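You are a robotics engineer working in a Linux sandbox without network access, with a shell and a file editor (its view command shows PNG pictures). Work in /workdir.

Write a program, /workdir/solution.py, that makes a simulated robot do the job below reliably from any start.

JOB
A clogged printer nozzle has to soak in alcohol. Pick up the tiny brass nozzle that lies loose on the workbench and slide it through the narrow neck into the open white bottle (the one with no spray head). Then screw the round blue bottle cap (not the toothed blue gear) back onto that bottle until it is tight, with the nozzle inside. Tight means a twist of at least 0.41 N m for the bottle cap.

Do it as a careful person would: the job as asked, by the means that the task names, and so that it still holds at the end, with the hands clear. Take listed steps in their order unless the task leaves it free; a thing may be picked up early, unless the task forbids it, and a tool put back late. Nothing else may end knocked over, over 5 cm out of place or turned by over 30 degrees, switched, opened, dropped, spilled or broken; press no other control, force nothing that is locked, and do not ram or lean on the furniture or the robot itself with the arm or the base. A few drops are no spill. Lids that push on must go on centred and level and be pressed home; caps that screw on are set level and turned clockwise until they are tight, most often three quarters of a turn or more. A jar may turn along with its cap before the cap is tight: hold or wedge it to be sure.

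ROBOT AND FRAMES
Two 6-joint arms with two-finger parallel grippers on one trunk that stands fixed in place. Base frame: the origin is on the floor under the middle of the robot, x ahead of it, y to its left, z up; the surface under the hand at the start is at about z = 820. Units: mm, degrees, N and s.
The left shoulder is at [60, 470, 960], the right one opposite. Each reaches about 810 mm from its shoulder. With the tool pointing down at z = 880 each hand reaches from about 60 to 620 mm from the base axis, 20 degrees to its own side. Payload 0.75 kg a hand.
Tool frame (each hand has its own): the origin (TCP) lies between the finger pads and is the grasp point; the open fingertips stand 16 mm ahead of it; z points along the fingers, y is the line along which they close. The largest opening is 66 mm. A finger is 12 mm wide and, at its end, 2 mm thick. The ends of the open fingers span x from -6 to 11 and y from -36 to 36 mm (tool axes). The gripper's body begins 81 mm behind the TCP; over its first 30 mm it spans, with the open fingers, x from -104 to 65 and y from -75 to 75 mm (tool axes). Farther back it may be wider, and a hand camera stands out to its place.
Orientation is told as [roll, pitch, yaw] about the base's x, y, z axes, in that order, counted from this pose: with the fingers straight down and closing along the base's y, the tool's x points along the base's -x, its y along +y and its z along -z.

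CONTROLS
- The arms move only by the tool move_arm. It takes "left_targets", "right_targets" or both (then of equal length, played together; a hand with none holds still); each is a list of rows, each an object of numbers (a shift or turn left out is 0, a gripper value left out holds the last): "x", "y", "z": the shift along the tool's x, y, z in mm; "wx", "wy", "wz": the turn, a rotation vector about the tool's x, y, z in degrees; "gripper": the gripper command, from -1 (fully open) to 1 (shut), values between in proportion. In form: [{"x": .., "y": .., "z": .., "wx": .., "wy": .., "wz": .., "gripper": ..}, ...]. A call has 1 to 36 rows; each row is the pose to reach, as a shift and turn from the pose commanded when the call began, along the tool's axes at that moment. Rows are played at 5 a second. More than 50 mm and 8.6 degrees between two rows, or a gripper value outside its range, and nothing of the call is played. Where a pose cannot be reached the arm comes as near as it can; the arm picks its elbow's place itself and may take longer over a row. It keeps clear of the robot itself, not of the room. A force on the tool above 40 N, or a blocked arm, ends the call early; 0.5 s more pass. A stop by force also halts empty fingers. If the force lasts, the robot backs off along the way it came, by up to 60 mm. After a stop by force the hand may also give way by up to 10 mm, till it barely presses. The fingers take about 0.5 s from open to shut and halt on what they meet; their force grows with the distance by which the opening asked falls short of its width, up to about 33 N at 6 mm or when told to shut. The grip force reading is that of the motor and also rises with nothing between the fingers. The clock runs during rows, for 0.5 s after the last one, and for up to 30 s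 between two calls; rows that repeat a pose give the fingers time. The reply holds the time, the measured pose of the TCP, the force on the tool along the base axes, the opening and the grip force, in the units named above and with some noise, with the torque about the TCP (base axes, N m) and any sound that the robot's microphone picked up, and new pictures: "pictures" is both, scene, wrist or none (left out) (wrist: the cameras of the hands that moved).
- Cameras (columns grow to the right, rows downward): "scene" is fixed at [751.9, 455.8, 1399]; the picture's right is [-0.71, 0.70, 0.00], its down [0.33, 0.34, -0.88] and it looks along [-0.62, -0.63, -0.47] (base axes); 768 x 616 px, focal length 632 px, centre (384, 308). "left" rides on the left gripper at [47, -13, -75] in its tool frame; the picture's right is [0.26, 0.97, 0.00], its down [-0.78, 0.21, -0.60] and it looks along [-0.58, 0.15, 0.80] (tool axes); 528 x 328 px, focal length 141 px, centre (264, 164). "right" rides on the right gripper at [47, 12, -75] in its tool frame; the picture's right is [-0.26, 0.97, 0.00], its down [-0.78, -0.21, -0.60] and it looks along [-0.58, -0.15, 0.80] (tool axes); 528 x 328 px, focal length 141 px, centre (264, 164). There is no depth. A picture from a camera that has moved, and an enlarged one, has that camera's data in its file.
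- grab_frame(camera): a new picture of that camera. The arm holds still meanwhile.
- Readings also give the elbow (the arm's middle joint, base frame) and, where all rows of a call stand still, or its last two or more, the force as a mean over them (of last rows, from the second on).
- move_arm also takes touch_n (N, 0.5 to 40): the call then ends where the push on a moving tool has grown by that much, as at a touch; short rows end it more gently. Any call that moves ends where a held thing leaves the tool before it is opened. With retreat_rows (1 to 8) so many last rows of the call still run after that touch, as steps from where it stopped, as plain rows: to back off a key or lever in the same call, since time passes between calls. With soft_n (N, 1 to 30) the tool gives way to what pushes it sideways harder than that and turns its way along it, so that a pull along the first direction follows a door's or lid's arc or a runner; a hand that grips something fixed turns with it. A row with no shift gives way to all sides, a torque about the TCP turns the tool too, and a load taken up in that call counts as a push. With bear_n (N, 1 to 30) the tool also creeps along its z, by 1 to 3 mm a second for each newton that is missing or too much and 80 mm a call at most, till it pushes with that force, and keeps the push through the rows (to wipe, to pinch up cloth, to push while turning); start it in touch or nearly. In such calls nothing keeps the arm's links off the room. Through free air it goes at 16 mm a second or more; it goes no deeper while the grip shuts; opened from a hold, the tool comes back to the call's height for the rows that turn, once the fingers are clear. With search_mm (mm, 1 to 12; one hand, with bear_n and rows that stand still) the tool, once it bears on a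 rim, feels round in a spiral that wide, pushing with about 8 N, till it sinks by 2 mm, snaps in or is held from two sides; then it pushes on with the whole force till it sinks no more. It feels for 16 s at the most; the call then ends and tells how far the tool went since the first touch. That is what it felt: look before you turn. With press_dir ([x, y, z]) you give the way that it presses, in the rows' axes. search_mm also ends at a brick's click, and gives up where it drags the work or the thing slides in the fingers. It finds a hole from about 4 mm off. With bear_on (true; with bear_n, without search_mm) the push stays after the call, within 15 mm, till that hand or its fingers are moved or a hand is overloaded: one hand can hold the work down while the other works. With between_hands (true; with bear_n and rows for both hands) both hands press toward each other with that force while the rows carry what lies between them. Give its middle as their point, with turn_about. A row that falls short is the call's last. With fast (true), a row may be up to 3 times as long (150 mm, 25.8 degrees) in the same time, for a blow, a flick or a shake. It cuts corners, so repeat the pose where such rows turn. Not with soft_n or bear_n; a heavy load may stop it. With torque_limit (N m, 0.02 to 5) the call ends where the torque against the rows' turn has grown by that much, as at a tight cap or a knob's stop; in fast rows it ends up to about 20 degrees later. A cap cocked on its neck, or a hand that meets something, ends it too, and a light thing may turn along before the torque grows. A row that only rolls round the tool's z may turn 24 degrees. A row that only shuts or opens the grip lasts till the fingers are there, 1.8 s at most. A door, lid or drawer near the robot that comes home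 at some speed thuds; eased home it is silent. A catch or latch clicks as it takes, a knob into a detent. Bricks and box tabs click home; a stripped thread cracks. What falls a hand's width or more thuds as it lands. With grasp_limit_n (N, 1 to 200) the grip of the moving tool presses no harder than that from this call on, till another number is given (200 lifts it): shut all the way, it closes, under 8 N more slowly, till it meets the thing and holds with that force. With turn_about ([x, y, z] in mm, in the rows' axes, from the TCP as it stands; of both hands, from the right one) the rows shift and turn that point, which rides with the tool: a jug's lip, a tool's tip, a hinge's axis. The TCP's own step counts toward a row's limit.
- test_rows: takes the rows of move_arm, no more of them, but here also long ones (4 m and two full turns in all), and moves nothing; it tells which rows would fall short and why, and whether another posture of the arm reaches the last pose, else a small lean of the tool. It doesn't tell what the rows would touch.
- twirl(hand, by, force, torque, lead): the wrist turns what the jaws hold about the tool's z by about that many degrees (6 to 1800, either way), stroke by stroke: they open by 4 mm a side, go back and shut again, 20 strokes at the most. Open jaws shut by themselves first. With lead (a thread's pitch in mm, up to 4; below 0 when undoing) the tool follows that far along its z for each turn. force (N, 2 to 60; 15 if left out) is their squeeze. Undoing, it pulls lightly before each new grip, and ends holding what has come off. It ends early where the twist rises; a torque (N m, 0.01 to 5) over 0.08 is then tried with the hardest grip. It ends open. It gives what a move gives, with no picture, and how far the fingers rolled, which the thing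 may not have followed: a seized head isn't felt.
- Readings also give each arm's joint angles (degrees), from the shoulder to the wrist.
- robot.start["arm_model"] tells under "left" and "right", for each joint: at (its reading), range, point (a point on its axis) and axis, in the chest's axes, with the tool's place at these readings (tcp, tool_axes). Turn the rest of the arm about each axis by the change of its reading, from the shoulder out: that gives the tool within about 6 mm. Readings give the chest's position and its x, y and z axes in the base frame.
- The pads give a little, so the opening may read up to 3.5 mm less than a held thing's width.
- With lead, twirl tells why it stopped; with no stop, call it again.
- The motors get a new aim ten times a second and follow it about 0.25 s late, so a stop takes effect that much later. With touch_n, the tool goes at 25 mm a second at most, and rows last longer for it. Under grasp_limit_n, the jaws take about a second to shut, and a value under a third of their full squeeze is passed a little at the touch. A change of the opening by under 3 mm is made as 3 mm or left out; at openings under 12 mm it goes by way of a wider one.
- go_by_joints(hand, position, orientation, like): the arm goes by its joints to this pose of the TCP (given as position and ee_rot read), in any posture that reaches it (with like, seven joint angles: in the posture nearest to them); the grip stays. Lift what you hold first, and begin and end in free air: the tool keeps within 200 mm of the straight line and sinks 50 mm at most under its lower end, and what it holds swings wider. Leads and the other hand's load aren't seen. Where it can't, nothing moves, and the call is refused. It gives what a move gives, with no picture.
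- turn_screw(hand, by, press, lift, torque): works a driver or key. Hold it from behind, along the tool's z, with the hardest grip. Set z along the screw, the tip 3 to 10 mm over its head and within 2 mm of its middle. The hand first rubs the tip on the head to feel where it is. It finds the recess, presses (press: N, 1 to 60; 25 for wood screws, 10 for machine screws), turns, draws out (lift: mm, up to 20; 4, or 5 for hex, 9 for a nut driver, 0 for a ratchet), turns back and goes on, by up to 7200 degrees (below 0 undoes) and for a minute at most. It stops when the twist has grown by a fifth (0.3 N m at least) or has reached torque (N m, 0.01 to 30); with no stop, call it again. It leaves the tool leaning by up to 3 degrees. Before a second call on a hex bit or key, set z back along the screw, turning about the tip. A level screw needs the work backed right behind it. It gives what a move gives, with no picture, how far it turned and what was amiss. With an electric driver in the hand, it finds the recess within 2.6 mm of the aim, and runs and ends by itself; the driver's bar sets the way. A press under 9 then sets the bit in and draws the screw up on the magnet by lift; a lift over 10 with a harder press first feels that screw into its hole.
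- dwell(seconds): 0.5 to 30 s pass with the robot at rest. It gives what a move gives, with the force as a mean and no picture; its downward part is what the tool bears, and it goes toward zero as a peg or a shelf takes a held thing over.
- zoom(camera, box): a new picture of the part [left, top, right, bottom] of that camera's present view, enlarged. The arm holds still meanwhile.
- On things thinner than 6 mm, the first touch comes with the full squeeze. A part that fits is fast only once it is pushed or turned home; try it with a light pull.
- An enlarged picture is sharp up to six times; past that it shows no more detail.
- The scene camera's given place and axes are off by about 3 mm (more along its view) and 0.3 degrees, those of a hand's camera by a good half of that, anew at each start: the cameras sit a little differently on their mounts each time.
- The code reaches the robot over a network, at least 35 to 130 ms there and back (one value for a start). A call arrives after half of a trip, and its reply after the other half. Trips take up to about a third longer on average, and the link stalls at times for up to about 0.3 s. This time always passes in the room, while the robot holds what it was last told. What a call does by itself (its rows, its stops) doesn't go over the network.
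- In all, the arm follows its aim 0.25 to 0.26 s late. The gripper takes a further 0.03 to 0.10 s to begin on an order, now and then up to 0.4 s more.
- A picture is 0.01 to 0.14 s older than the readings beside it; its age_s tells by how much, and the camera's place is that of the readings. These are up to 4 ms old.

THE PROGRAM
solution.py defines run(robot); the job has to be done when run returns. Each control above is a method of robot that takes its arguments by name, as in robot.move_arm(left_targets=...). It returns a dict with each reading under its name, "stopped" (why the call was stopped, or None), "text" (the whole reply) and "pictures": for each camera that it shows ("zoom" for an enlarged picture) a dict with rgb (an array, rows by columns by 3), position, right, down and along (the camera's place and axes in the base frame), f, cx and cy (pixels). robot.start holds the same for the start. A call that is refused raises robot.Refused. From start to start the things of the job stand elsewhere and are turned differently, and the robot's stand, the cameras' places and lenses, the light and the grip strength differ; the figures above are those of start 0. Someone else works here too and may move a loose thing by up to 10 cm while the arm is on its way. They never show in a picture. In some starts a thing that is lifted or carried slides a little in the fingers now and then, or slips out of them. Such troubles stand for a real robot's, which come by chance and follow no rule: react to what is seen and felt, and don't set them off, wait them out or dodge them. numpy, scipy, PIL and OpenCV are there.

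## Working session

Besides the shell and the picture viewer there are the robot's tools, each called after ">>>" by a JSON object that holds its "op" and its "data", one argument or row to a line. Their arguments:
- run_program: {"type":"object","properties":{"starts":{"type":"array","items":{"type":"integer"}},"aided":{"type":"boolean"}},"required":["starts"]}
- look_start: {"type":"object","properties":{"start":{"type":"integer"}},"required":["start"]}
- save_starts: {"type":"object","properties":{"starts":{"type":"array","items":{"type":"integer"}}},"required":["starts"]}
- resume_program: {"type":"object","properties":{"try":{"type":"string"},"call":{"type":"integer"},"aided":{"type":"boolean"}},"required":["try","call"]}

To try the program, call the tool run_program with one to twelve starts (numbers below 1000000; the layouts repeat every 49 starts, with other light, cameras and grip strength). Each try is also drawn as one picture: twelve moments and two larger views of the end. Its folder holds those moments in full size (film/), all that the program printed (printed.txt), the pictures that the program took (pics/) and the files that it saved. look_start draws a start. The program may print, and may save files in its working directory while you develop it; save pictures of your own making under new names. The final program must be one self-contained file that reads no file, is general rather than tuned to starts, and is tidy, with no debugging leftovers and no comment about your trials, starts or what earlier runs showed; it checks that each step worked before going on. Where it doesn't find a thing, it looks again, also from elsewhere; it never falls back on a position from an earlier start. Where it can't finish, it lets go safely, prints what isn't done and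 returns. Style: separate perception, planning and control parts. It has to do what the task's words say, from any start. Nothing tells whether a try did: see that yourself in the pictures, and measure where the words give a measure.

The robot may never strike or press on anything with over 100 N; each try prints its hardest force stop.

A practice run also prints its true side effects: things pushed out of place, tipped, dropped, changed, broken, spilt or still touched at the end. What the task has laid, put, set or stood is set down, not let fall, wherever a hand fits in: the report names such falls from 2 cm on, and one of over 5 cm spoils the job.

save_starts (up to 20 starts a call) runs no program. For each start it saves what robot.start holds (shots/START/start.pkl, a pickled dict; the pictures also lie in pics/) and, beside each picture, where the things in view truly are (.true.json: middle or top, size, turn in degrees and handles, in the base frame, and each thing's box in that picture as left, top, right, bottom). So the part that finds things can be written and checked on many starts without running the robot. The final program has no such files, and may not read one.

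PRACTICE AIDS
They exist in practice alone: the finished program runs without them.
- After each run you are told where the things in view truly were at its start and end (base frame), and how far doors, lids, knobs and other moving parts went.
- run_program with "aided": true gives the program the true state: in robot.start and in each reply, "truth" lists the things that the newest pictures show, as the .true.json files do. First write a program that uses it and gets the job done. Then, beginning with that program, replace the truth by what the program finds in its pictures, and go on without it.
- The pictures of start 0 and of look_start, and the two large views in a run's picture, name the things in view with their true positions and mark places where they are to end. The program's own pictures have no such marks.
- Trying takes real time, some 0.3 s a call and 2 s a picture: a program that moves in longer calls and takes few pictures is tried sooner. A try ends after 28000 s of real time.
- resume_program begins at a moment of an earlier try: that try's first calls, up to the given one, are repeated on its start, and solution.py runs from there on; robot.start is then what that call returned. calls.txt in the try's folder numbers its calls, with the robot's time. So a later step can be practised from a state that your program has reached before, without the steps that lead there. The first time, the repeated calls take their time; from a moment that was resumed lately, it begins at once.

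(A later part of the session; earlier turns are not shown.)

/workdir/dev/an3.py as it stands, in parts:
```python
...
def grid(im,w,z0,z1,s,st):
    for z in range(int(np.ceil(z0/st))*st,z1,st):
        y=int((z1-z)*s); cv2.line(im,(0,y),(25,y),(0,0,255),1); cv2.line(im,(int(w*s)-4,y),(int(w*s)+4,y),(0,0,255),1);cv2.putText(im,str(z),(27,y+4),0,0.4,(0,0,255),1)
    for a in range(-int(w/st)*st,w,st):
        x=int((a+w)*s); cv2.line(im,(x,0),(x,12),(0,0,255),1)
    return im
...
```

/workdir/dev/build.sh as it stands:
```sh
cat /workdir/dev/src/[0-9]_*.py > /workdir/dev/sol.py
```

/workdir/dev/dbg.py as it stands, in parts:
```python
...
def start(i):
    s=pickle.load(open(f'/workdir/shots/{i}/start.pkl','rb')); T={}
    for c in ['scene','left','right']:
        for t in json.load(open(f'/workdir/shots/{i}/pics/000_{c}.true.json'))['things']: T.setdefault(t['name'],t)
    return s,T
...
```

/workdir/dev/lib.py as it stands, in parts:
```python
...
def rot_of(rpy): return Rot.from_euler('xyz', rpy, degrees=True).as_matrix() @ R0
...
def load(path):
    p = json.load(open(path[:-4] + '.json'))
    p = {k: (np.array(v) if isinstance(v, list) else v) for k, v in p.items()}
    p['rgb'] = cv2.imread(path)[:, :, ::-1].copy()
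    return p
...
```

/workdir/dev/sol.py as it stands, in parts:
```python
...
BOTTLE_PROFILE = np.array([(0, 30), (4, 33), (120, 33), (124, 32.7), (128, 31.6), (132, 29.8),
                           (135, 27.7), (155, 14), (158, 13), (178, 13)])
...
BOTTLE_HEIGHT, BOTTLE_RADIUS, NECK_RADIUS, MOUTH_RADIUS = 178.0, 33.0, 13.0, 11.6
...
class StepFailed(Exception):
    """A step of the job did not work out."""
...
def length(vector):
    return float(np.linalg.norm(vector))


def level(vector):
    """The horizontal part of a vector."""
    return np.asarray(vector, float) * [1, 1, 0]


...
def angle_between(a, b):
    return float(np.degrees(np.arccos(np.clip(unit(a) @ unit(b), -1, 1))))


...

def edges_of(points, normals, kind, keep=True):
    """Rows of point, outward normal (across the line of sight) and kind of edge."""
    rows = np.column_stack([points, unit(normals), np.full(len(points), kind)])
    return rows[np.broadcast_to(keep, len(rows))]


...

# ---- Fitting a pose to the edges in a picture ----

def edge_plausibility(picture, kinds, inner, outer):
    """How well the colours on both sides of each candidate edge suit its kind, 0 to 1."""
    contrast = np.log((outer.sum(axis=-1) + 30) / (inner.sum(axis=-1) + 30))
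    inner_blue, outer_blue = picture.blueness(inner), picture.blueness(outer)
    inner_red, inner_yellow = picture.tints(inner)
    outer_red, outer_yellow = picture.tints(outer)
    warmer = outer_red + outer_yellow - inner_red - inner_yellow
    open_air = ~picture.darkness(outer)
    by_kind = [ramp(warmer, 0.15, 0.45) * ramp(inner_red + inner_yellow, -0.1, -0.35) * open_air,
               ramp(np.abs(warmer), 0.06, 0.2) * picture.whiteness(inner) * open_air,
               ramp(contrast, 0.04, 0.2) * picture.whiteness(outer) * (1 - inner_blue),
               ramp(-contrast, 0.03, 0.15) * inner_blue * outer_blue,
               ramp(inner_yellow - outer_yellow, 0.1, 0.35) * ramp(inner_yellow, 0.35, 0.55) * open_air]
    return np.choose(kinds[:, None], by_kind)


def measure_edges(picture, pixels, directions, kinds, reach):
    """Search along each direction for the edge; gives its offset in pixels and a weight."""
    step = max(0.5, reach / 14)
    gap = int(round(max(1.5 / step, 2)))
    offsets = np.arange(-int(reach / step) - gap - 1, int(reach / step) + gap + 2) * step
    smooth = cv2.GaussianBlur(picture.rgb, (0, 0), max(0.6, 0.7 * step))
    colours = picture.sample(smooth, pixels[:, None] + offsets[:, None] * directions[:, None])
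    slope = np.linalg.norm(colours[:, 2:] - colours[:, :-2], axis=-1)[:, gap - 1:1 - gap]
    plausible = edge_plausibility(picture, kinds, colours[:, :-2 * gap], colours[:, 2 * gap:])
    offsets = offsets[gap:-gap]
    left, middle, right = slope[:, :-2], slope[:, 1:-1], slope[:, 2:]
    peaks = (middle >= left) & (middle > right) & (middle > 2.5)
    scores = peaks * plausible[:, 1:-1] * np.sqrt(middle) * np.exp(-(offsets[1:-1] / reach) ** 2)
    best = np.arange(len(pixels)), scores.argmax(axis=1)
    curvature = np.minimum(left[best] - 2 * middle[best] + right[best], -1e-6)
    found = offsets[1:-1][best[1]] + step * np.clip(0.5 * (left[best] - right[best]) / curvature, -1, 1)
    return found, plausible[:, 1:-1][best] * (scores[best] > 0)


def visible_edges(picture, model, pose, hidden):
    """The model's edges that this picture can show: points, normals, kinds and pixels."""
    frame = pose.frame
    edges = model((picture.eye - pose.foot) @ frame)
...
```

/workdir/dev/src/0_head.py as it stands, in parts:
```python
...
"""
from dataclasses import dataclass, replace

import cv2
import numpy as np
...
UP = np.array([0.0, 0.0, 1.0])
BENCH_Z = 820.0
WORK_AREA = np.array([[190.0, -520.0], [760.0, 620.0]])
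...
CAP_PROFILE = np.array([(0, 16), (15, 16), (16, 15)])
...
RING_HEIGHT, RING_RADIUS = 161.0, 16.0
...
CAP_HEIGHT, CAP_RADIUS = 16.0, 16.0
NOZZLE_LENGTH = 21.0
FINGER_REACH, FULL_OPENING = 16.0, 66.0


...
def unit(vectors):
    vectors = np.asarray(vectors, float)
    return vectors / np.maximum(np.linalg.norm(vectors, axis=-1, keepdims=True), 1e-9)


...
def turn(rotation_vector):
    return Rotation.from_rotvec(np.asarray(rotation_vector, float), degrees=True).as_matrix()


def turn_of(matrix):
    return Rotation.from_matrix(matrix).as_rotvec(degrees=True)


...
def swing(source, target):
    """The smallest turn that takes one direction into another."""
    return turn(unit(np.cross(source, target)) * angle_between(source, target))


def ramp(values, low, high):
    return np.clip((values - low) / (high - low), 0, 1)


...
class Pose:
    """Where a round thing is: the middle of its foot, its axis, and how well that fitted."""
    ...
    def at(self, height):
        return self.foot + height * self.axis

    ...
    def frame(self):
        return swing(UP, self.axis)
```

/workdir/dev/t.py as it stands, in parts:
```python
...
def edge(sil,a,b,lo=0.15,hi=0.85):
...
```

```bash
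cd /workdir/dev; cp src/1_perception.py old_perception.py; cat >> src/0_head.py <<'EOF'
@dataclass(frozen=True)
class Tool:
    """Where a hand is: its TCP, and its axes as the columns of a rotation."""
    position: np.ndarray
    rotation: np.ndarray

    @staticmethod
    def placing(local, point, rotation):
        """The pose that brings a point of the hand to a point in the room."""
        return Tool(point - rotation @ local, rotation)

    def point(self, local):
        return self.position + np.asarray(local, float) @ self.rotation.T

    def local(self, points):
        return (np.asarray(points, float) - self.position) @ self.rotation

    def shifted(self, shift):
        return Tool(self.position + shift, self.rotation)

    def step_to(self, other):
        """The shift and turn, along this pose's axes, that lead to another pose."""
        return self.local(other.position), turn_of(self.rotation.T @ other.rotation)


def finger_corners(opening, side):
    """The corners of one finger in the tool frame; side is its sign along y."""
    return (FINGER + [0, opening / 2, 0]) * [1, side, 1]


EOF
python3 - <<'EOF'
p='src/0_head.py'; s=open(p).read()
s=s.replace('''FINGER_REACH, FULL_OPENING = 16.0, 66.0
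''','''
# A finger's corners (tool axes, y counted outward from its pad): the tip first, then the root.
FINGER = np.array([(8.5, 0, 16), (-1, 0, 16), (8.5, 2, 16), (-1, 2, 16),
                   (22, 0, -40), (-26, 0, -40), (19, 28, -40), (-26, 28, -40)], float)
FINGER_REACH, FULL_OPENING = 16.0, 66.0
''')
s=s.replace('''        return swing(UP, self.axis)


@dataclass''','''        return swing(UP, self.axis)


@dataclass''')
open(p,'w').write(s)
EOF
cat > src/1_perception.py <<'EOF'
# ======================================================================================
# Perception
# ======================================================================================

WOOD_TONE = np.array([0.36, 0.22, -0.2])
BLUE_EDGE, WHITE_EDGE, MOUTH_EDGE, SHADE_EDGE, BRASS_EDGE, FINGER_EDGE = range(6)


def raw_tones(rgb):
    """Warmth log(R/B), yellowness log(G/B) and log brightness, damped in the dark."""
    red, green, blue = np.moveaxis(np.log(rgb + 8.0), -1, 0)
    return np.stack([red - blue, green - blue, (red + green + blue) / 3], axis=-1)


def blueness(tones):
    return ramp(tones[..., 0], -0.15, -0.45)


def brassiness(tones):
    warmth, yellow = tones[..., 0], tones[..., 1]
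    return ramp(yellow, 0.45, 0.8) * ramp(warmth - yellow, -0.05, 0.05) * ramp(2 * yellow - warmth, 0.1, 0.3)


def woodiness(tones):
    warmth, yellow, shade = np.moveaxis(tones, -1, 0)
    return (warmth > 0.2) & (warmth < 0.95) & (yellow < 0.6) & (warmth - yellow > -0.05) & (shade > -1.1)


def grid_on_bench(area, spacing):
    x, y = np.meshgrid(*(np.arange(low, high, spacing) for low, high in area.T))
    return np.column_stack([x.ravel(), y.ravel(), np.full(x.size, BENCH_Z)])


def sample(image, pixels):
    """Bilinear samples of an image at a two-dimensional array of pixels."""
    pixels = np.clip(pixels, -10, 10000).astype(np.float32)
    return cv2.remap(image, pixels[..., 0], pixels[..., 1], cv2.INTER_LINEAR, borderMode=cv2.BORDER_REPLICATE)


class Lens:
    """A pinhole camera: its place, its axes as rows (right, down, along) and its pixel grid."""

    def __init__(self, eye, axes, focal, centre, size):
        self.eye, self.axes, self.focal, self.centre, self.size = eye, axes, focal, centre, size

    def project(self, points):
        local = (np.asarray(points, float) - self.eye) @ self.axes.T
        return self.centre + self.focal * local[..., :2] / np.maximum(local[..., 2:], 1e-3)

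    def scale(self, points):
        """Pixels per mm at these points."""
        return self.focal / np.maximum((np.asarray(points, float) - self.eye) @ self.axes[2], 1e-3)

    def ray(self, pixel):
        return unit(np.append((np.asarray(pixel, float) - self.centre) / self.focal, 1) @ self.axes)

    def on_level(self, pixel, z):
        """Where a pixel's ray meets a height; None if it does not go down to it."""
        ray = self.ray(pixel)
        return self.eye + ray * (z - self.eye[2]) / ray[2] if ray[2] < -0.05 else None

    def inside(self, pixels, margin=0):
        return np.all((pixels >= margin) & (pixels <= self.size - 1 - margin), axis=-1)

    def cover(self, points):
        """The mask of pixels that the convex hull of some points covers."""
        pixels = np.clip(self.project(points), -8000, 8000)
        mask = np.zeros(self.size[::-1], np.uint8)
        cv2.fillConvexPoly(mask, cv2.convexHull((pixels * 16).astype(np.int32)), 1, shift=4)
        return mask > 0


class Picture(Lens):
    """A camera picture. Its tones are free of the camera's cast; hidden marks what is in the way."""

    def __init__(self, data, cast=None, shift=0.0):
        self.rgb = np.asarray(data["rgb"], np.float32)
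        axes = unit([data["right"], data["down"], data["along"]])
        centre = np.array([data["cx"], data["cy"]], float) - 0.5
        super().__init__(np.asarray(data["position"], float) + shift, axes, float(data["f"]), centre,
                         np.array(self.rgb.shape[1::-1]))
        self.cast = self.cast_on_bench() if cast is None else cast
        self.hidden = np.zeros(self.rgb.shape[:2], bool)

    def cast_on_bench(self):
        """The camera's colour cast and brightness, judged by how the wooden bench looks in it."""
        pixels = self.project(grid_on_bench(np.array([[330.0, -450.0], [600.0, 450.0]]), 5.0))
        columns, rows = pixels[self.inside(pixels)].astype(int).T
        tones = raw_tones(self.rgb[rows, columns])
        wood = tones[(tones[:, 0] > 0.1) & (tones[:, 2] > 4.5)]
        return np.median(wood, axis=0) - WOOD_TONE if len(wood) > 100 else np.array([0, 0, 5.4])

    def blurred(self, sigma):
        return cv2.GaussianBlur(self.rgb, (0, 0), max(sigma, 0.5))

    def tones(self, rgb=None):
        return (raw_tones(self.blurred(0.7) if rgb is None else rgb) - self.cast).astype(np.float32)

    def shows(self, pixels, margin=0):
        columns, rows = np.moveaxis(np.clip(pixels, 0, self.size - 1).round().astype(int), -1, 0)
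        return self.inside(pixels, margin) & ~self.hidden[rows, columns]

    def hide_fingers(self, tool, opening, margin):
        for side in (-1, 1):
            tip, root = np.split(finger_corners(opening, side), 2)
            back = root + (root - tip) * 0.3 + [0, side * 8, 0] * np.array([[0], [0], [1], [1]])
            self.hide(tool.point(np.vstack([tip, root, back])), margin * self.scale(tool.position))

    def hide(self, points, margin):
        free = (~self.cover(points)).astype(np.uint8)
        self.hidden |= cv2.distanceTransform(free, cv2.DIST_L2, 3) <= margin


def hull_of(pose, profile, margin=0.0):
    """Points on the surface of a body of revolution, grown by a margin."""
    angles = np.linspace(0, 2 * np.pi, 36, endpoint=False)
    heights = profile[:, 0] + margin * np.sign(profile[:, 0] - profile[:, 0].mean())
    rings = [np.column_stack([radius * np.cos(angles), radius * np.sin(angles), np.full(len(angles), height)])
             for height, radius in zip(heights, profile[:, 1] + margin)]
    return pose.foot + np.vstack(rings) @ pose.frame.T


# ---- Edges that a round thing shows to an eye, in the thing's own frame ----

EOF
python3 - <<'EOF'
old=open('old_perception.py').read()
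part=old[old.index('def edges_of('):old.index('# ---- Fitting a pose')]
new='''# ---- Fitting a pose to the edges in a picture ----

def edge_likeness(kind, inner, outer):
    """How well the tones on both sides of candidate edges suit a kind of edge, 0 to 1."""
    warmer, yellower, brighter = np.moveaxis(outer - inner, -1, 0)
    warmth, yellow, shade = np.moveaxis(inner, -1, 0)
    if kind == BLUE_EDGE:
        return ramp(warmer, 0.08, 0.35) * ramp(warmth, 0.25, 0.0)
    if kind == WHITE_EDGE:
        white = ramp(warmth, 0.45, 0.3) * ramp(warmth, -0.35, -0.2) * ramp(shade, -1.3, -0.9)
        return ramp(np.abs(warmer) + 0.5 * np.abs(brighter), 0.04, 0.16) * white
    if kind == MOUTH_EDGE:
        return ramp(brighter, 0.04, 0.25) * ramp(np.abs(outer[..., 0] - 0.05), 0.35, 0.2) * (1 - blueness(inner))
    if kind == SHADE_EDGE:
        return ramp(-brighter, 0.03, 0.15) * blueness(inner) * ramp(outer[..., 0], 0.0, -0.2)
    if kind == BRASS_EDGE:
        return ramp(-yellower, 0.1, 0.35) * ramp(yellow, 0.35, 0.55)
    return ramp(brighter, 0.15, 0.5) * ramp(shade, -0.6, -0.9)


def likenesses(kinds, inner, outer):
    """Edge likeness for rows of candidates, each row with its own kind of edge."""
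    result = np.zeros(inner.shape[:-1])
    for kind in np.unique(kinds):
        result[kinds == kind] = edge_likeness(kind, inner[kinds == kind], outer[kinds == kind])
    return result


def measure_edges(picture, pixels, directions, kinds, reach):
    """Search along each direction for the edge; gives its offset in pixels and a weight."""
    step = max(0.5, reach / 14)
    gap = int(round(max(1.5 / step, 0.25 * reach / step, 2)))
    offsets = np.arange(-int(reach / step) - gap - 1, int(reach / step) + gap + 2) * step
    colours = sample(picture.blurred(max(0.7, 0.7 * step)), pixels[:, None] + offsets[:, None] * directions[:, None])
    tones = picture.tones(colours)
    slope = np.linalg.norm(colours[:, 2:] - colours[:, :-2], axis=-1)[:, gap - 1:1 - gap]
    likely = likenesses(kinds, tones[:, :-2 * gap], tones[:, 2 * gap:])[:, 1:-1]
    offsets = offsets[gap + 1:-gap - 1]
    left, middle, right = slope[:, :-2], slope[:, 1:-1], slope[:, 2:]
    peaks = (middle >= left) & (middle > right) & (middle > 2.0)
    scores = peaks * likely * np.sqrt(middle) * np.exp(-(offsets / reach) ** 2)
    best = np.arange(len(pixels)), scores.argmax(axis=1)
    curvature = np.minimum(left[best] - 2 * middle[best] + right[best], -1e-6)
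    found = offsets[best[1]] + step * np.clip(0.5 * (left[best] - right[best]) / curvature, -1, 1)
    return found, likely[best] * (scores[best] > 0)


def placed_edges(eye, model, pose):
    """A model's edges at a pose: their points, normals and kinds."""
    frame = pose.frame
    edges = model((eye - pose.foot) @ frame)
    return pose.foot + edges[:, :3] @ frame.T, edges[:, 3:6] @ frame.T, edges[:, 6].astype(int)


def across_picture(picture, points, normals):
    """For each edge, the way across it in the picture, and the pixels it moves per mm."""
    sight = unit(points - picture.eye)
    along = picture.project(points + np.cross(normals, sight)) - picture.project(points)
    moved = picture.project(points + normals) - picture.project(points)
    directions = unit(along[:, ::-1] * [1, -1])
    gains = np.sum(moved * directions, axis=1)
    return directions * np.sign(gains)[:, None], np.abs(gains)


def align_edges(picture, points, normals, kinds, width, levers, belief, drift):
    """One robust least-squares step that moves edges onto those of the picture.

    Levers tell how far each edge moves along its normal per unit of each unknown. Gives the
    change of the unknowns and, for each edge, whether it was found in place.
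    """
    directions, gains = across_picture(picture, points, normals)
    found, weights = measure_edges(picture, picture.project(points), directions, kinds, width)
    jacobian = levers * gains[:, None]
    change = np.zeros(levers.shape[1])
    for spread in (0.7 * width, 0.4 * width, 0.25 * width, 0.25 * width):
        misses = found - jacobian @ change
        rows = np.sqrt(weights) / (1 + (misses / spread) ** 2) / width
        change = np.linalg.lstsq(np.vstack([jacobian * rows[:, None], belief]),
                                 np.r_[found * rows, -belief @ drift], rcond=None)[0]
    return change, (weights > 0.3) & (np.abs(found - jacobian @ change) < 0.5 * width)


def search_widths(reach, scale):
    """Search widths in pixels, narrowing from a reach in mm."""
    finest = max(2.0, 0.6 * scale)
    return np.r_[np.geomspace(max(reach * scale, finest), finest, 8), finest, finest]


def fit_pose(picture, model, guess, pivot, reach, lean=4.0, depth=30.0, height=30.0):
    """Refine a pose until the model's edges lie on those of the picture.

    The search starts reach mm wide. Lean (degrees), depth (along the line of sight) and height
    tell how far the guess may be off, for the point at the pivot height. The result's quality is
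    the share of the edges in view that were found in place.
    """
    pose = guess
    belief = np.zeros((8, 6))
    belief[:3, :3], belief[3:6, 3:] = np.eye(3) / 50, np.eye(3) / lean
    belief[6, :3], belief[7, :3] = unit(guess.at(pivot) - picture.eye) / depth, UP / height
    for width in search_widths(reach, float(picture.scale(guess.at(pivot)))):
        points, normals, kinds = placed_edges(picture.eye, model, pose)
        shown = picture.shows(picture.project(points), 3)
        if shown.sum() < 10:
            return replace(pose, quality=0.0)
        points, normals, kinds = points[shown], normals[shown], kinds[shown]
        levers = np.hstack([normals, np.radians(np.cross(points - pose.at(pivot), normals))])
        drift = np.r_[pose.at(pivot) - guess.at(pivot), turn_of(swing(guess.axis, pose.axis))]
        change, in_place = align_edges(picture, points, normals, kinds, width, levers, belief, drift)
        axis = turn(change[3:]) @ pose.axis
        quality = in_place.sum() / max(len(points), 0.3 * len(shown), 25)
        pose = Pose(pose.at(pivot) + change[:3] - pivot * axis, axis, float(quality))
    return pose


def match_scores(picture, tones, model, pose, shifts, gap):
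    """How well the model's edges show at each shift of a pose, 0 to 1."""
    points, normals, kinds = (part[::2] for part in placed_edges(picture.eye, model, pose))
    directions = across_picture(picture, points, normals)[0][:, None]
    pixels = picture.project(points[:, None] + shifts)
    shown = picture.shows(pixels)
    inner, outer = sample(tones, pixels - gap * directions), sample(tones, pixels + gap * directions)
    matches = likenesses(kinds, inner, outer) * shown
    groups = [kinds == WHITE_EDGE, kinds != WHITE_EDGE]
    shares = [matches[group].sum(axis=0) / np.maximum(shown[group].sum(axis=0), 0.4 * group.sum())
              for group in groups if group.any()]
    return np.prod(np.add(shares, 0.05), axis=0) ** (1 / len(shares)) - 0.05


def peaks_of(places, scores, apart, least):
    """The best-scoring places that lie well apart, best first."""
    scores = scores.copy()
    while len(scores) and scores.max() > least:
        best = places[scores.argmax()]
        scores[np.linalg.norm(places - best, axis=1) < apart] = 0
        yield best


# ---- Finding the things ----

def in_work_area(point):
    return point is not None and bool(np.all((point[:2] > WORK_AREA[0]) & (point[:2] < WORK_AREA[1])))


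def blobs(mask, least_area):
    """The pixels (column, row) of each connected patch of a mask."""
    labels, _ = ndimage.label(mask, np.ones((3, 3)))
    for number, window in enumerate(ndimage.find_objects(labels), 1):
        rows, columns = np.nonzero(labels[window] == number)
        if len(rows) >= least_area:
            yield np.column_stack([columns + window[1].start, rows + window[0].start])


def bottle_guesses(picture):
    """Places on the bench that look like the bottle, likeliest first."""
    gap = max(1.5, 2.0 * float(picture.scale(np.array([420, 0, 950]))))
    tones = picture.tones(picture.blurred(0.5 * gap))
    shifts = grid_on_bench(np.array([[-30.0, -30.0], [30.0, 30.0]]), 3.0) * [1, 1, 0]
    middles = [foot for foot in grid_on_bench(WORK_AREA + 30, 60.0)
               if picture.inside(picture.project(foot + 140 * UP), -40)]
    feet = np.array([middle + shifts for middle in middles]).reshape(-1, 3)
    scores = np.ravel([match_scores(picture, tones, bottle_edges, Pose(middle, UP), shifts, gap) for middle in middles])
    return [Pose(foot, UP) for foot in islice(peaks_of(feet, scores, 30, 0.2), 4)]


def fit_bottle(picture, guess, within):
    """The bottle, if it shows within so many mm of where it is expected."""
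    starts = [guess]
    if within > 4:
        sight = swing(UP, guess.at(RING_HEIGHT) - picture.eye)
        sideways, gap = np.linspace(-within, within, 21), max(1.5, within / 12 * float(picture.scale(guess.at(150))))
        shifts = np.stack(np.meshgrid(sideways, sideways, sideways[::4]), -1).reshape(-1, 3) @ sight.T
        scores = match_scores(picture, picture.tones(picture.blurred(0.5 * gap)), bottle_edges, guess, shifts, gap)
        starts = [Pose(foot, guess.axis) for foot in islice(peaks_of(guess.foot + shifts, scores, 8, 0.12), 3)]
    fits = [fit_pose(picture, bottle_edges, start, RING_HEIGHT, 4.0) for start in starts]
    best = max(fits, key=lambda pose: pose.quality, default=None)
    return best if best is not None and best.quality > 0.5 else None


def cap_guesses(picture, bench_z=BENCH_Z):
    """Blue patches on the bench of about the cap's size, likeliest first."""
    tones, found = picture.tones(), []
    for blob in blobs((blueness(tones) > 0.5) & (tones[..., 2] > -1.6) & ~picture.hidden, 6):
        middle = picture.on_level(blob.mean(axis=0), bench_z + 0.7 * CAP_HEIGHT)
        if not in_work_area(middle):
            continue
        guess = Pose(middle - 0.7 * CAP_HEIGHT * UP, UP)
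        outline = picture.cover(hull_of(guess, CAP_PROFILE))
        common = outline[blob[:, 1], blob[:, 0]].sum()
        overlap = common / (outline.sum() + len(blob) - common)
        if overlap > 0.3 and common > 0.6 * len(blob):
            around = picture.cover(hull_of(guess, CAP_PROFILE, 14)) & ~picture.cover(hull_of(guess, CAP_PROFILE, 7))
            found.append(replace(guess, quality=overlap * (0.3 + woodiness(tones[around]).sum() / max(around.sum(), 1))))
    return sorted(found, key=lambda pose: -pose.quality)


def nozzle_guesses(picture, bench_z=BENCH_Z):
    """Small brass patches on the bench, likeliest first: (likeness, middle, pixels)."""
    tones, found = picture.tones(), []
    brass, wood = brassiness(tones) * ~picture.hidden, woodiness(tones)
    for blob in blobs(brass > 0.3, 3):
        pixel = blob.mean(axis=0)
        middle = picture.on_level(pixel, bench_z + NOZZLE_LENGTH / 3)
        if not in_work_area(middle):
            continue
        scale = float(picture.scale(middle))
        area = len(blob) / scale ** 2 * (picture.ray(pixel) @ picture.axes[2])
        extent = 2 * np.linalg.norm(blob - pixel, axis=1).max() / scale
        if not (25 < area < 330 and extent < 38):
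            continue
        angles = np.linspace(0, 2 * np.pi, 24, endpoint=False)
        around = pixel + (0.5 * extent + 8) * scale * np.column_stack([np.cos(angles), np.sin(angles)])
        columns, rows = np.clip(around, 0, picture.size - 1).astype(int).T
        likeness = (np.percentile(brass[blob[:, 1], blob[:, 0]], 75) * (0.3 + wood[rows, columns].mean())
                    * np.exp(-np.log(area / 125) ** 2))
        found.append((float(likeness), middle, blob))
    return sorted(found, key=lambda speck: -speck[0])


'''
open('src/1_perception.py','a').write(part+new)
p='src/0_head.py'; s=open(p).read()
s=s.replace("from dataclasses import dataclass, replace\n","from dataclasses import dataclass, replace\nfrom itertools import islice, product\n")
open(p,'w').write(s)
EOF
tail -42 src/0_head.py | head -14
cat > tp1.py <<'EOF'
from dbg import *
from lib import rot_of
import time
np.set_printoptions(precision=0)
cams=sys.argv[1].split(',')
for i in range(35):
    s,T=start(i)
    for c in cams:
        p=Picture(s['pictures'][c]); t0=time.time()
        if c!='scene': p.hide_fingers(Tool(np.array(s[c+'_position']),rot_of(s[c+'_ee_rot'])),66,2)
        b=bottle_guesses(p); caps=cap_guesses(p); sp=nozzle_guesses(p)
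        tn=np.array(T['brass nozzle']['centre']); tb=np.array(T['alcohol bottle']['centre'])
        tol=20 if c=='scene' else 60
        rn=[k for k,x in enumerate(sp) if np.linalg.norm((x[1]-tn)[:2])<45]
        rb=[k for k,x in enumerate(b) if np.linalg.norm((x.foot-tb)[:2])<tol]
        f=[fit_bottle(p,x,6) for x in b]
        print(i,c,(p.cast*100),'B',rb[:1],[x and round(x.quality,2) for x in f],'C',[(x.foot[:2],round(float(x.quality),2)) for x in caps],'N',rn[:1],[round(x[0],2) for x in sp[:3]],round(time.time()-t0,1))
EOF
sh build.sh; python3 tp1.py scene | sed 's/array//g' | cut -c1-220
```

```text
    foot: np.ndarray
    axis: np.ndarray
    quality: float = 0.0

    def at(self, height):
        return self.foot + height * self.axis

    @property
    def frame(self):
        return swing(UP, self.axis)


@dataclass(frozen=True)
class Tool:
0 scene [  3.  -0. 548.] B [0] [0.85, None, None, None] C [(([361., -70.]), 0.78), (([548., -74.]), 0.4)] N [0] [0.13] 2.1
1 scene [ -4.  -2. 535.] B [0] [0.92, None, None, None] C [(([ 413., -282.]), 0.86)] N [0] [0.84] 2.1
2 scene [  2.  -0. 547.] B [0] [0.88, None, None, None] C [(([ 357., -117.]), 0.79), (([ 636., -384.]), 0.12)] N [0] [0.99] 3.8
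3 scene [-10.  -2. 561.] B [0] [0.87, None, None, None] C [(([400.,  -4.]), 0.23)] N [0] [0.98, 0.07] 3.2
4 scene [-12.  -2. 564.] B [0] [0.85, 0.87, None, None] C [(([ 347., -114.]), 0.52), (([395., 443.]), 0.52)] N [0] [0.61] 2.7
5 scene [  2.   1. 539.] B [0] [0.62, None, None, None] C [(([ 353., -124.]), 0.73), (([ 492., -198.]), 0.57)] N [0] [0.21] 2.6
6 scene [  1.   0. 535.] B [0] [0.78, None, None, None] C [(([ 355., -177.]), 0.89), (([604., -34.]), 0.37)] N [0] [0.44, 0.37] 3.4
7 scene [ -6.  -2. 529.] B [0] [0.93, None, None, None] C [(([ 402., -123.]), 1.03)] N [0] [1.01] 2.8
8 scene [  3.   4. 557.] B [0] [0.9, None, None, None] C [(([359., -61.]), 0.9), (([669.,  40.]), 0.26), (([611.,  -6.]), 0.13)] N [0] [1.04] 3.0
9 scene [ -2.  -0. 531.] B [0] [0.8, 0.81, None, None] C [(([ 364., -216.]), 0.86)] N [0] [1.17] 2.9
10 scene [-11.  -4. 564.] B [0] [0.87, None, None, None] C [(([407., -76.]), 0.58)] N [0] [1.02] 3.1
11 scene [  8.   6. 507.] B [0] [0.76, None, None, None] C [(([438., -36.]), 0.31), (([408.,  15.]), 0.22), (([328.,  -4.]), 0.21)] N [0] [0.17] 2.5
12 scene [ -2.  -1. 554.] B [0] [0.9, None, None, None] C [(([361., -70.]), 0.72), (([691., 452.]), 0.72), (([591.,  43.]), 0.34)] N [0] [1.04, 0.33, 0.12] 3.0
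13 scene [  7.   7. 542.] B [0] [0.94, None, None, None] C [(([ 352., -117.]), 0.88), (([471.,  86.]), 0.19)] N [0] [1.08, 0.07, 0.06] 3.2
14 scene [ -1.   0. 538.] B [0] [0.93, None, None, None] C [(([ 358., -172.]), 1.07), (([680., 364.]), 0.69), (([601., -54.]), 0.4)] N [0] [0.66, 0.6] 3.1
15 scene [ -1.  -2. 530.] B [0] [0.95, None, None, None] C [(([ 364., -182.]), 1.16), (([550., 402.]), 0.28), (([585.,   8.]), 0.23)] N [0] [0.78, 0.46] 2.8
16 scene [  1.  -1. 529.] B [0] [0.75, None, None, None] C [(([349., -61.]), 0.88)] N [0] [1.03, 0.02] 2.9
17 scene [  5.   1. 542.] B [0] [0.9, None, None, None] C [(([393., -90.]), 0.27)] N [0] [0.59] 2.2
18 scene [ -2.  -2. 533.] B [0] [0.86, None, None, None] C [(([ 363., -127.]), 0.83), (([ 485., -202.]), 0.58)] N [0] [0.44] 3.9
19 scene [  3.  -0. 549.] B [0] [0.9, None, None, None] C [(([ 456., -123.]), 0.36), (([ 690., -254.]), 0.19)] N [0] [0.89] 3.8
20 scene [  5.   4. 530.] B [0] [0.93, None, None, None] C [(([367., -80.]), 0.91), (([584., 117.]), 0.32)] N [0] [1.16, 0.5] 3.4
21 scene [ -3.  -2. 547.] B [0] [0.93, 0.93, None, None] C [(([ 361., -128.]), 0.8), (([ 458., -137.]), 0.36)] N [0] [0.91] 3.3
22 scene [ 10.   5. 534.] B [0] [0.95, None, None, None] C [(([ 406., -109.]), 0.66)] N [0] [0.99] 3.2
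23 scene [  2.   3. 529.] B [] [0.92, None, None, None] C [(([ 371., -148.]), 0.59)] N [0] [1.21] 3.0
24 scene [ -1.   1. 536.] B [0] [0.85, 0.85, None, None] C [(([ 357., -136.]), 0.91), (([694., 408.]), 0.69), (([600.,   5.]), 0.38)] N [0] [1.1, 0.37, 0.36] 3.9
25 scene [ -4.  -3. 538.] B [0] [0.92, None, None, None] C [(([ 362., -129.]), 0.86), (([549., 619.]), 0.39), (([585.,  85.]), 0.21)] N [0] [0.58, 0.36] 3.3
26 scene [-12.  -8. 534.] B [0] [0.88, None, None, None] C [] N [0] [0.87] 3.4
27 scene [ -4.  -2. 539.] B [0] [0.84, None, None, None] C [(([ 442., -193.]), 0.66), (([ 361., -112.]), 0.66), (([382.,  -8.]), 0.33)] N [0] [0.67] 3.3
28 scene [ -2.   1. 554.] B [0] [0.95, None, None, None] C [(([ 368., -157.]), 0.76), (([612., -64.]), 0.24)] N [0] [1.05] 2.9
29 scene [  6.   4. 526.] B [0] [0.95, None, None, None] C [(([695., 419.]), 0.72), (([ 367., -115.]), 0.56)] N [0] [0.86, 0.4] 3.1
30 scene [  2.   1. 543.] B [0] [0.97, None, None, None] C [(([347., -69.]), 0.92)] N [0] [0.87] 3.2
31 scene [ -4.  -3. 537.] B [0] [0.9, None, None, None] C [(([ 351., -170.]), 0.77), (([ 472., -180.]), 0.62)] N [0] [0.7] 3.0
32 scene [ -6.  -2. 521.] B [0] [0.93, None, None, None] C [(([357., -73.]), 0.68), (([582., 160.]), 0.25)] N [0] [0.97, 0.91, 0.33] 3.8
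33 scene [ -1.  -1. 534.] B [0] [0.93, None, None, None] C [(([461., -29.]), 0.92), (([703., 495.]), 0.23), (([693., 156.]), 0.22)] N [0] [0.62, 0.25] 3.8
34 scene [ -7.  -4. 543.] B [0] [0.87, None, None, None] C [(([ 454., -109.]), 0.86)] N [0] [1.08, 0.54] 3.5
```

```bash
cd /workdir/dev; cat > src/2_planning.py <<'EOF'
# ======================================================================================
# Planning
# ======================================================================================

JOINTS = [0, 1, 3, 4, 5, 6]
FINGERS_DOWN = np.diag([-1.0, 1.0, -1.0])
WRIST_TO_TOOL = np.array([[0.0, 0.0, 1.0], [0.0, 1.0, 0.0], [-1.0, 0.0, 0.0]])
TRAVEL_Z = BENCH_Z + 215.0


def aim(azimuth, tilt, roll=0.0):
    """Tool axes with the fingers leaning from straight down toward an azimuth."""
    return turn([0, 0, azimuth]) @ turn([0, -tilt, 0]) @ FINGERS_DOWN @ turn([0, 0, roll])


class Kinematics:
    """Closed-form model of an arm: a turret, two links in an upright plane, and a round wrist."""

    def __init__(self, start, side):
        model, chest = start["arm_model"][side], np.array(start["chest position"])
        readings, points = np.array(model["at"])[JOINTS], np.array(model["point"])[JOINTS] + chest
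        self.limits = np.array(model["range"])[JOINTS]
        self.sense = np.sign(model["axis"][0][2])
        self.shoulder, upper_arm = points[1], points[2] - points[1]
        self.upper, self.fore = length(upper_arm), length(points[4] - points[2])
        self.hand = length(model["tcp"] + chest - points[4])
        outward = turn([0, 0, self.sense * readings[0]])[:, 0]
        self.crank = np.degrees(np.arctan2(upper_arm @ outward, upper_arm[2])) - readings[1]

    def azimuth(self, point):
        return float(np.degrees(np.arctan2(*(point - self.shoulder)[1::-1])))

    def stretch(self, tool):
        """How far the wrist is from the shoulder, as a share of the most it can be."""
        return length(tool.point([0, 0, -self.hand]) - self.shoulder) / (self.upper + self.fore)

    def forward(self, joints):
        turret = turn([0, 0, self.sense * joints[0]])
        forearm = turret @ turn([0, joints[1] + joints[2] - 90, 0])
        elbow = self.shoulder + turret @ turn([0, joints[1] + self.crank, 0]) @ UP * self.upper
        rotation = (forearm @ turn([self.sense * joints[3], 0, 0]) @ turn([0, joints[4], 0])
                    @ turn([self.sense * joints[5], 0, 0]) @ WRIST_TO_TOOL)
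        return Tool(elbow + forearm[:, 0] * self.fore + rotation[:, 2] * self.hand, rotation)

    def inverse(self, tool):
        """The joint angles for a pose, with the forearm rolled least; beyond reach, those nearest."""
        wrist = tool.point([0, 0, -self.hand])
        azimuth, span = self.azimuth(wrist), min(length(wrist - self.shoulder), self.upper + self.fore - 1e-3)
        rise = 90 - angle_between(wrist - self.shoulder, UP)
        at_shoulder, at_wrist = (np.degrees(np.arccos(np.clip((a * a + span * span - b * b) / (2 * a * span), -1, 1)))
                                 for a, b in ((self.upper, self.fore), (self.fore, self.upper)))
        shoulder, pitch = 90 - rise - at_shoulder - self.crank, at_wrist - rise
        bent = (turn([0, 0, azimuth]) @ turn([0, pitch, 0])).T @ tool.rotation @ WRIST_TO_TOOL.T
        forearm_roll = (np.degrees(np.arctan2(bent[1, 0], -bent[2, 0])) + 90) % 180 - 90
        rest = turn([-forearm_roll, 0, 0]) @ bent
        bend, roll = np.degrees([np.arctan2(-rest[2, 0], rest[0, 0]), np.arctan2(-rest[1, 2], rest[1, 1])])
        return np.array([self.sense * azimuth, shoulder, pitch + 90 - shoulder,
                         self.sense * forearm_roll, bend, self.sense * roll])

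    def strain(self, tool):
        """How awkward a pose is: near full stretch, a straight wrist or a joint's end. Inf if unusable."""
        joints, stretch = self.inverse(tool), self.stretch(tool)
        slack = min((joints - self.limits[:, 0]).min(), (self.limits[:, 1] - joints).min())
        if stretch > 0.985 or slack < 5 or abs(joints[4]) < 12 or abs(joints[3]) > 72:
            return np.inf
        return (max(stretch - 0.9, 0) / 0.05) ** 2 + (max(28 - abs(joints[4]), 0) / 10) ** 2 + (joints[3] / 60) ** 2

    def raised(self, tool):
        """The pose above this one where the whole hand clears the bottles, drawn in to stay in reach."""
        tool = tool.shifted(UP * max(TRAVEL_Z - tool.point(hand_points(FULL_OPENING))[:, 2].min(), 0))
        for _ in range(60):
            if self.stretch(tool) < 0.97:
                break
            tool = tool.shifted(5 * unit(level(self.shoulder - tool.point([0, 0, -self.hand]))))
        return tool


def box_points(low, high):
    sides = [np.linspace(a, b, int((b - a) / 15) + 2) for a, b in zip(low, high)]
    return np.stack(np.meshgrid(*sides), -1).reshape(-1, 3)


HAND_BODY = np.vstack([box_points((-30, -75, -111), (30, 75, -70)), box_points((30, -30, -111), (68, 30, -62)),
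                       box_points((-106, -35, -160), (-30, 35, -81)), box_points((-42, -42, -260), (42, 42, -111))])


def finger_points(opening):
    shares = np.linspace(0, 1.5, 25)[:, None, None]
    fingers = [np.split(finger_corners(opening, side), 2) for side in (-1, 1)]
    return np.vstack([(tip + shares * (root - tip)).reshape(-1, 3) for tip, root in fingers])


def hand_points(opening):
    return np.vstack([finger_points(opening), HAND_BODY])


def crowding(tool, opening, bottle):
    """How close the hand comes to the bottle, or its body to the bench: 0 with room, inf without."""
    points = tool.point(hand_points(opening)) - bottle.foot
    beside = np.hypot(points[:, 0], points[:, 1]) - np.interp(points[:, 2], *BOTTLE_PROFILE.T)
    gap = min(np.hypot(np.maximum(beside, 0), np.maximum(points[:, 2] - BOTTLE_HEIGHT, 0)).min(),
              tool.point(HAND_BODY)[:, 2].min() - BENCH_Z - 20)
    return np.inf if gap < 8 else (max(30 - gap, 0) / 10) ** 2


def cheapest(options):
    """The (cost, choice) with the least cost."""
    return min(options, key=lambda option: option[0], default=(np.inf, None))


EOF
cat > src/3_control.py <<'EOF'
# ======================================================================================
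# Control
# ======================================================================================

class Link:
    """The robot, and its latest readings."""

    def __init__(self, robot):
        self.robot, self.readings = robot, robot.start

    def call(self, control, **arguments):
        try:
            reply = getattr(self.robot, control)(**arguments)
        except self.robot.Refused as refusal:
            raise StepFailed(f"{control} was refused: {refusal}") from refusal
        if "left_position" in reply:
            self.readings = reply
        return reply


class Arm:
    """Moves one soft arm precisely.

    Each joint comes to rest short of its aim by its friction (PLAY) and by a sag that depends on
    posture and load. Aims are given with both added, and the sag is learnt from each free move.
    """
    PLAY = np.array([0.2, 1.0, 0.38, 0.3, 0.3, 0.3])
    DEADBAND = np.array([0.04, 0.04, 0.06, 0.12, 0.12, 0.2])

    def __init__(self, link, side):
        self.link, self.side = link, side
        self.kinematics = Kinematics(link.readings, side)
        self.commanded = self.tool
        self.sag = np.array([0.0, -0.6, -0.15, 0.0, 0.0, 0.0])

    def reading(self, name):
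        return np.array(self.link.readings[f"{self.side}_{name}"], float)

    @property
    def tool(self):
        rotation = Rotation.from_euler("xyz", self.reading("ee_rot"), degrees=True).as_matrix()
        return Tool(self.reading("position"), rotation @ FINGERS_DOWN)

    @property
    def joints(self):
        return self.kinematics.inverse(self.tool)

    @property
    def width(self):
        return float(self.reading("width"))

    def send(self, rows, **options):
        """Play rows; gives the reason if they were stopped."""
        reply = self.link.call("move_arm", **{f"{self.side}_targets": rows}, **options)
        if reply["stopped"]:
            self.commanded = self.tool
        return reply["stopped"]

    def command(self, aims, **options):
        """Command a chain of poses; gives the reason if they were stopped."""
        chain = []
        for goal in aims:
            chain += straight_line((chain or [self.commanded])[-1], goal, 45.0, 8.0)
        for first in range(0, len(chain), 20):
            steps = [np.concatenate(self.commanded.step_to(goal)) for goal in chain[first:first + 20]]
            self.commanded = chain[first + len(steps) - 1]
            rows = [dict(zip(("x", "y", "z", "wx", "wy", "wz"), step.tolist())) for step in steps]
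            stopped = self.send(rows, **options)
            if stopped:
                return stopped
        return None

    def follow(self, path, learn=True):
        """Go through these joint angles. Nothing is learnt from a move that may touch something."""
        start = self.joints
        steps = np.diff([start, *path], axis=0)
        headings = np.sign(steps) * (np.abs(steps).sum(axis=0) > self.DEADBAND)
        aims = np.array([start, *path]) + self.sag + self.PLAY * np.vstack([headings[0], headings])
        stopped = self.command([self.kinematics.forward(joints) for joints in aims])
        if stopped:
            raise StepFailed(f"the {self.side} arm was stopped: {stopped}")
        if learn:
            gains = np.where(np.abs(path[-1] - start) > 3, 0.8, 0.5) * np.abs(headings[-1])
            self.sag += gains * np.clip(path[-1] - self.joints, -2, 2)

    def move(self, goal, pace=20.0, tolerance=0.8, tries=4, learn=True):
        """Go straight to a pose at so many mm a row, and correct what is left."""
        if self.kinematics.stretch(goal) > 0.995:
            raise StepFailed(f"the {self.side} arm cannot reach that far")
        for _ in range(tries):
            self.follow([self.kinematics.inverse(tool) for tool in straight_line(self.tool, goal, pace, 6.0)], learn)
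            shift, rotation = self.tool.step_to(goal)
            if length(shift) < tolerance and length(rotation) < max(0.7, tolerance / 2):
                break

    def press(self, goal, pace=3.0):
        """Aim once for a pose that may lie beyond a contact."""
        self.move(goal, pace, tries=1, learn=False)

    def swing_to(self, goal):
        """Go to a pose by the joints; both ends must be high up."""
        start, end = self.joints, self.kinematics.inverse(goal)
        if start[4] * end[4] > 0:
            rows = int(max(length(goal.position - self.tool.position) / 30, np.abs(end - start).max() / 6)) + 1
            self.follow(np.linspace(start, end, rows + 1)[1:])
            return
        orientation = Rotation.from_matrix(goal.rotation @ FINGERS_DOWN).as_euler("xyz", degrees=True)
        reply = self.link.call("go_by_joints", hand=self.side, position=goal.position.tolist(),
                               orientation=orientation.tolist(), like=np.insert(end, 2, 0).tolist())
        self.commanded = self.tool if reply["stopped"] else goal
        if reply["stopped"]:
            raise StepFailed(f"the {self.side} arm was stopped: {reply['stopped']}")

    def rise(self):
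        above = self.kinematics.raised(self.tool)
        if length(above.position - self.tool.position) > 5:
            self.move(above, tries=1)

    def travel(self, goal):
        """Go up, across and down to a pose."""
        self.rise()
        self.swing_to(self.kinematics.raised(goal))
        self.move(goal, tolerance=2.0, tries=3)

    def grip(self, opening):
        """Set the fingers to an opening; 0 shuts them with full force. Gives the width they reach."""
        self.send([{"gripper": 1 - 2 * opening / FULL_OPENING}] * 3)
        return self.width


def straight_line(start, goal, pace, turn_pace):
    """Evenly spaced poses from just after one pose up to another."""
    shift, rotation = start.step_to(goal)
    count = int(max(length(shift) / pace, length(rotation) / turn_pace)) + 1
    return [Tool(start.point(shift * share), start.rotation @ turn(rotation * share))
            for share in np.linspace(0, 1, count + 1)[1:]]


class Cameras:
    """Takes pictures. A hand's camera is tied to its fingertips, so it sees things in that arm's own terms."""

    def __init__(self, link, arms):
        self.link, self.arms = link, {arm.side: arm for arm in arms}
        self.first = {name: Picture(data) for name, data in link.readings["pictures"].items()}
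        self.mounts = {side: (arm.tool.local(self.first[side].eye), self.first[side].axes @ arm.tool.rotation)
                       for side, arm in self.arms.items()}
        self.corrections = {}

    def lens(self, camera):
        first = self.first[camera]
        if camera not in self.arms:
            return first
        tool, (eye, axes) = self.arms[camera].tool, self.mounts[camera]
        eye = tool.point(eye + self.corrections.get(camera, 0.0))
        return Lens(eye, axes @ tool.rotation.T, first.focal, first.centre, first.size)

    def picture(self, camera, box=None):
        """The camera's whole view, or a part of it enlarged."""
        if box is None:
            data = self.link.call("grab_frame", camera=camera)["pictures"][camera]
        else:
            data = self.link.call("zoom", camera=camera, box=[int(edge) for edge in box])["pictures"]["zoom"]
        if camera not in self.arms:
            return Picture(data, self.first[camera].cast)
        arm = self.arms[camera]
        picture = Picture(data, self.first[camera].cast, arm.tool.rotation @ self.corrections.get(camera, np.zeros(3)))
        picture.hide_fingers(arm.tool, arm.width, 1.0 if camera in self.corrections else 3.0)
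        return picture

    def close_up(self, camera, points):
        """An enlarged picture that takes in these points, as far as the camera sees them."""
        lens = self.lens(camera)
        pixels = np.clip(lens.project(points), 0, lens.size)
        share = np.clip((np.ptp(pixels, axis=0) / lens.size).max(), 1 / 6, 1)
        if share > 0.9:
            return self.picture(camera)
        size = np.round(lens.size * share)
        corner = np.clip(np.round((pixels.min(axis=0) + pixels.max(axis=0) - size) / 2), 0, lens.size - size)
        return self.picture(camera, np.r_[corner, corner + size])


EOF
sh build.sh; cat > ../solution.py <<'EOF'
import sys; sys.path.insert(0, '/workdir/dev')
from sol import *
import pickle
np.set_printoptions(precision=2,suppress=True,linewidth=200)
def run(robot):
    link = Link(robot); L, R = Arm(link, 'left'), Arm(link, 'right'); cams = Cameras(link, [L, R])
    T = {t['name']: t for t in robot.start['truth']}
    out = []
    for arm, X in ((L, np.array([400, 330, 910.])), (R, np.array([400, -250, 910.]))):
        goal = Tool(X, aim(arm.kinematics.azimuth(X), 10))
        arm.travel(goal); print(arm.side, arm.tool.position - X, arm.sag, cams.mounts[arm.side][0])
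        for w in (66, 50, 34, 18, 0, 66):
            arm.grip(w)
            p = cams.picture(arm.side, [176, 90, 352, 200])
            print(w, arm.width, arm.tool.local(p.eye), np.abs(p.axes @ arm.tool.rotation - cams.mounts[arm.side][1]).max() * 57)
            out.append((arm.side, arm.width, arm.tool.local(p.eye), p.axes @ arm.tool.rotation, p.focal, p.centre, p.rgb.astype(np.uint8)))
    pickle.dump(out, open('fingers.pkl', 'wb'))
EOF
```

```text
(no output)
```

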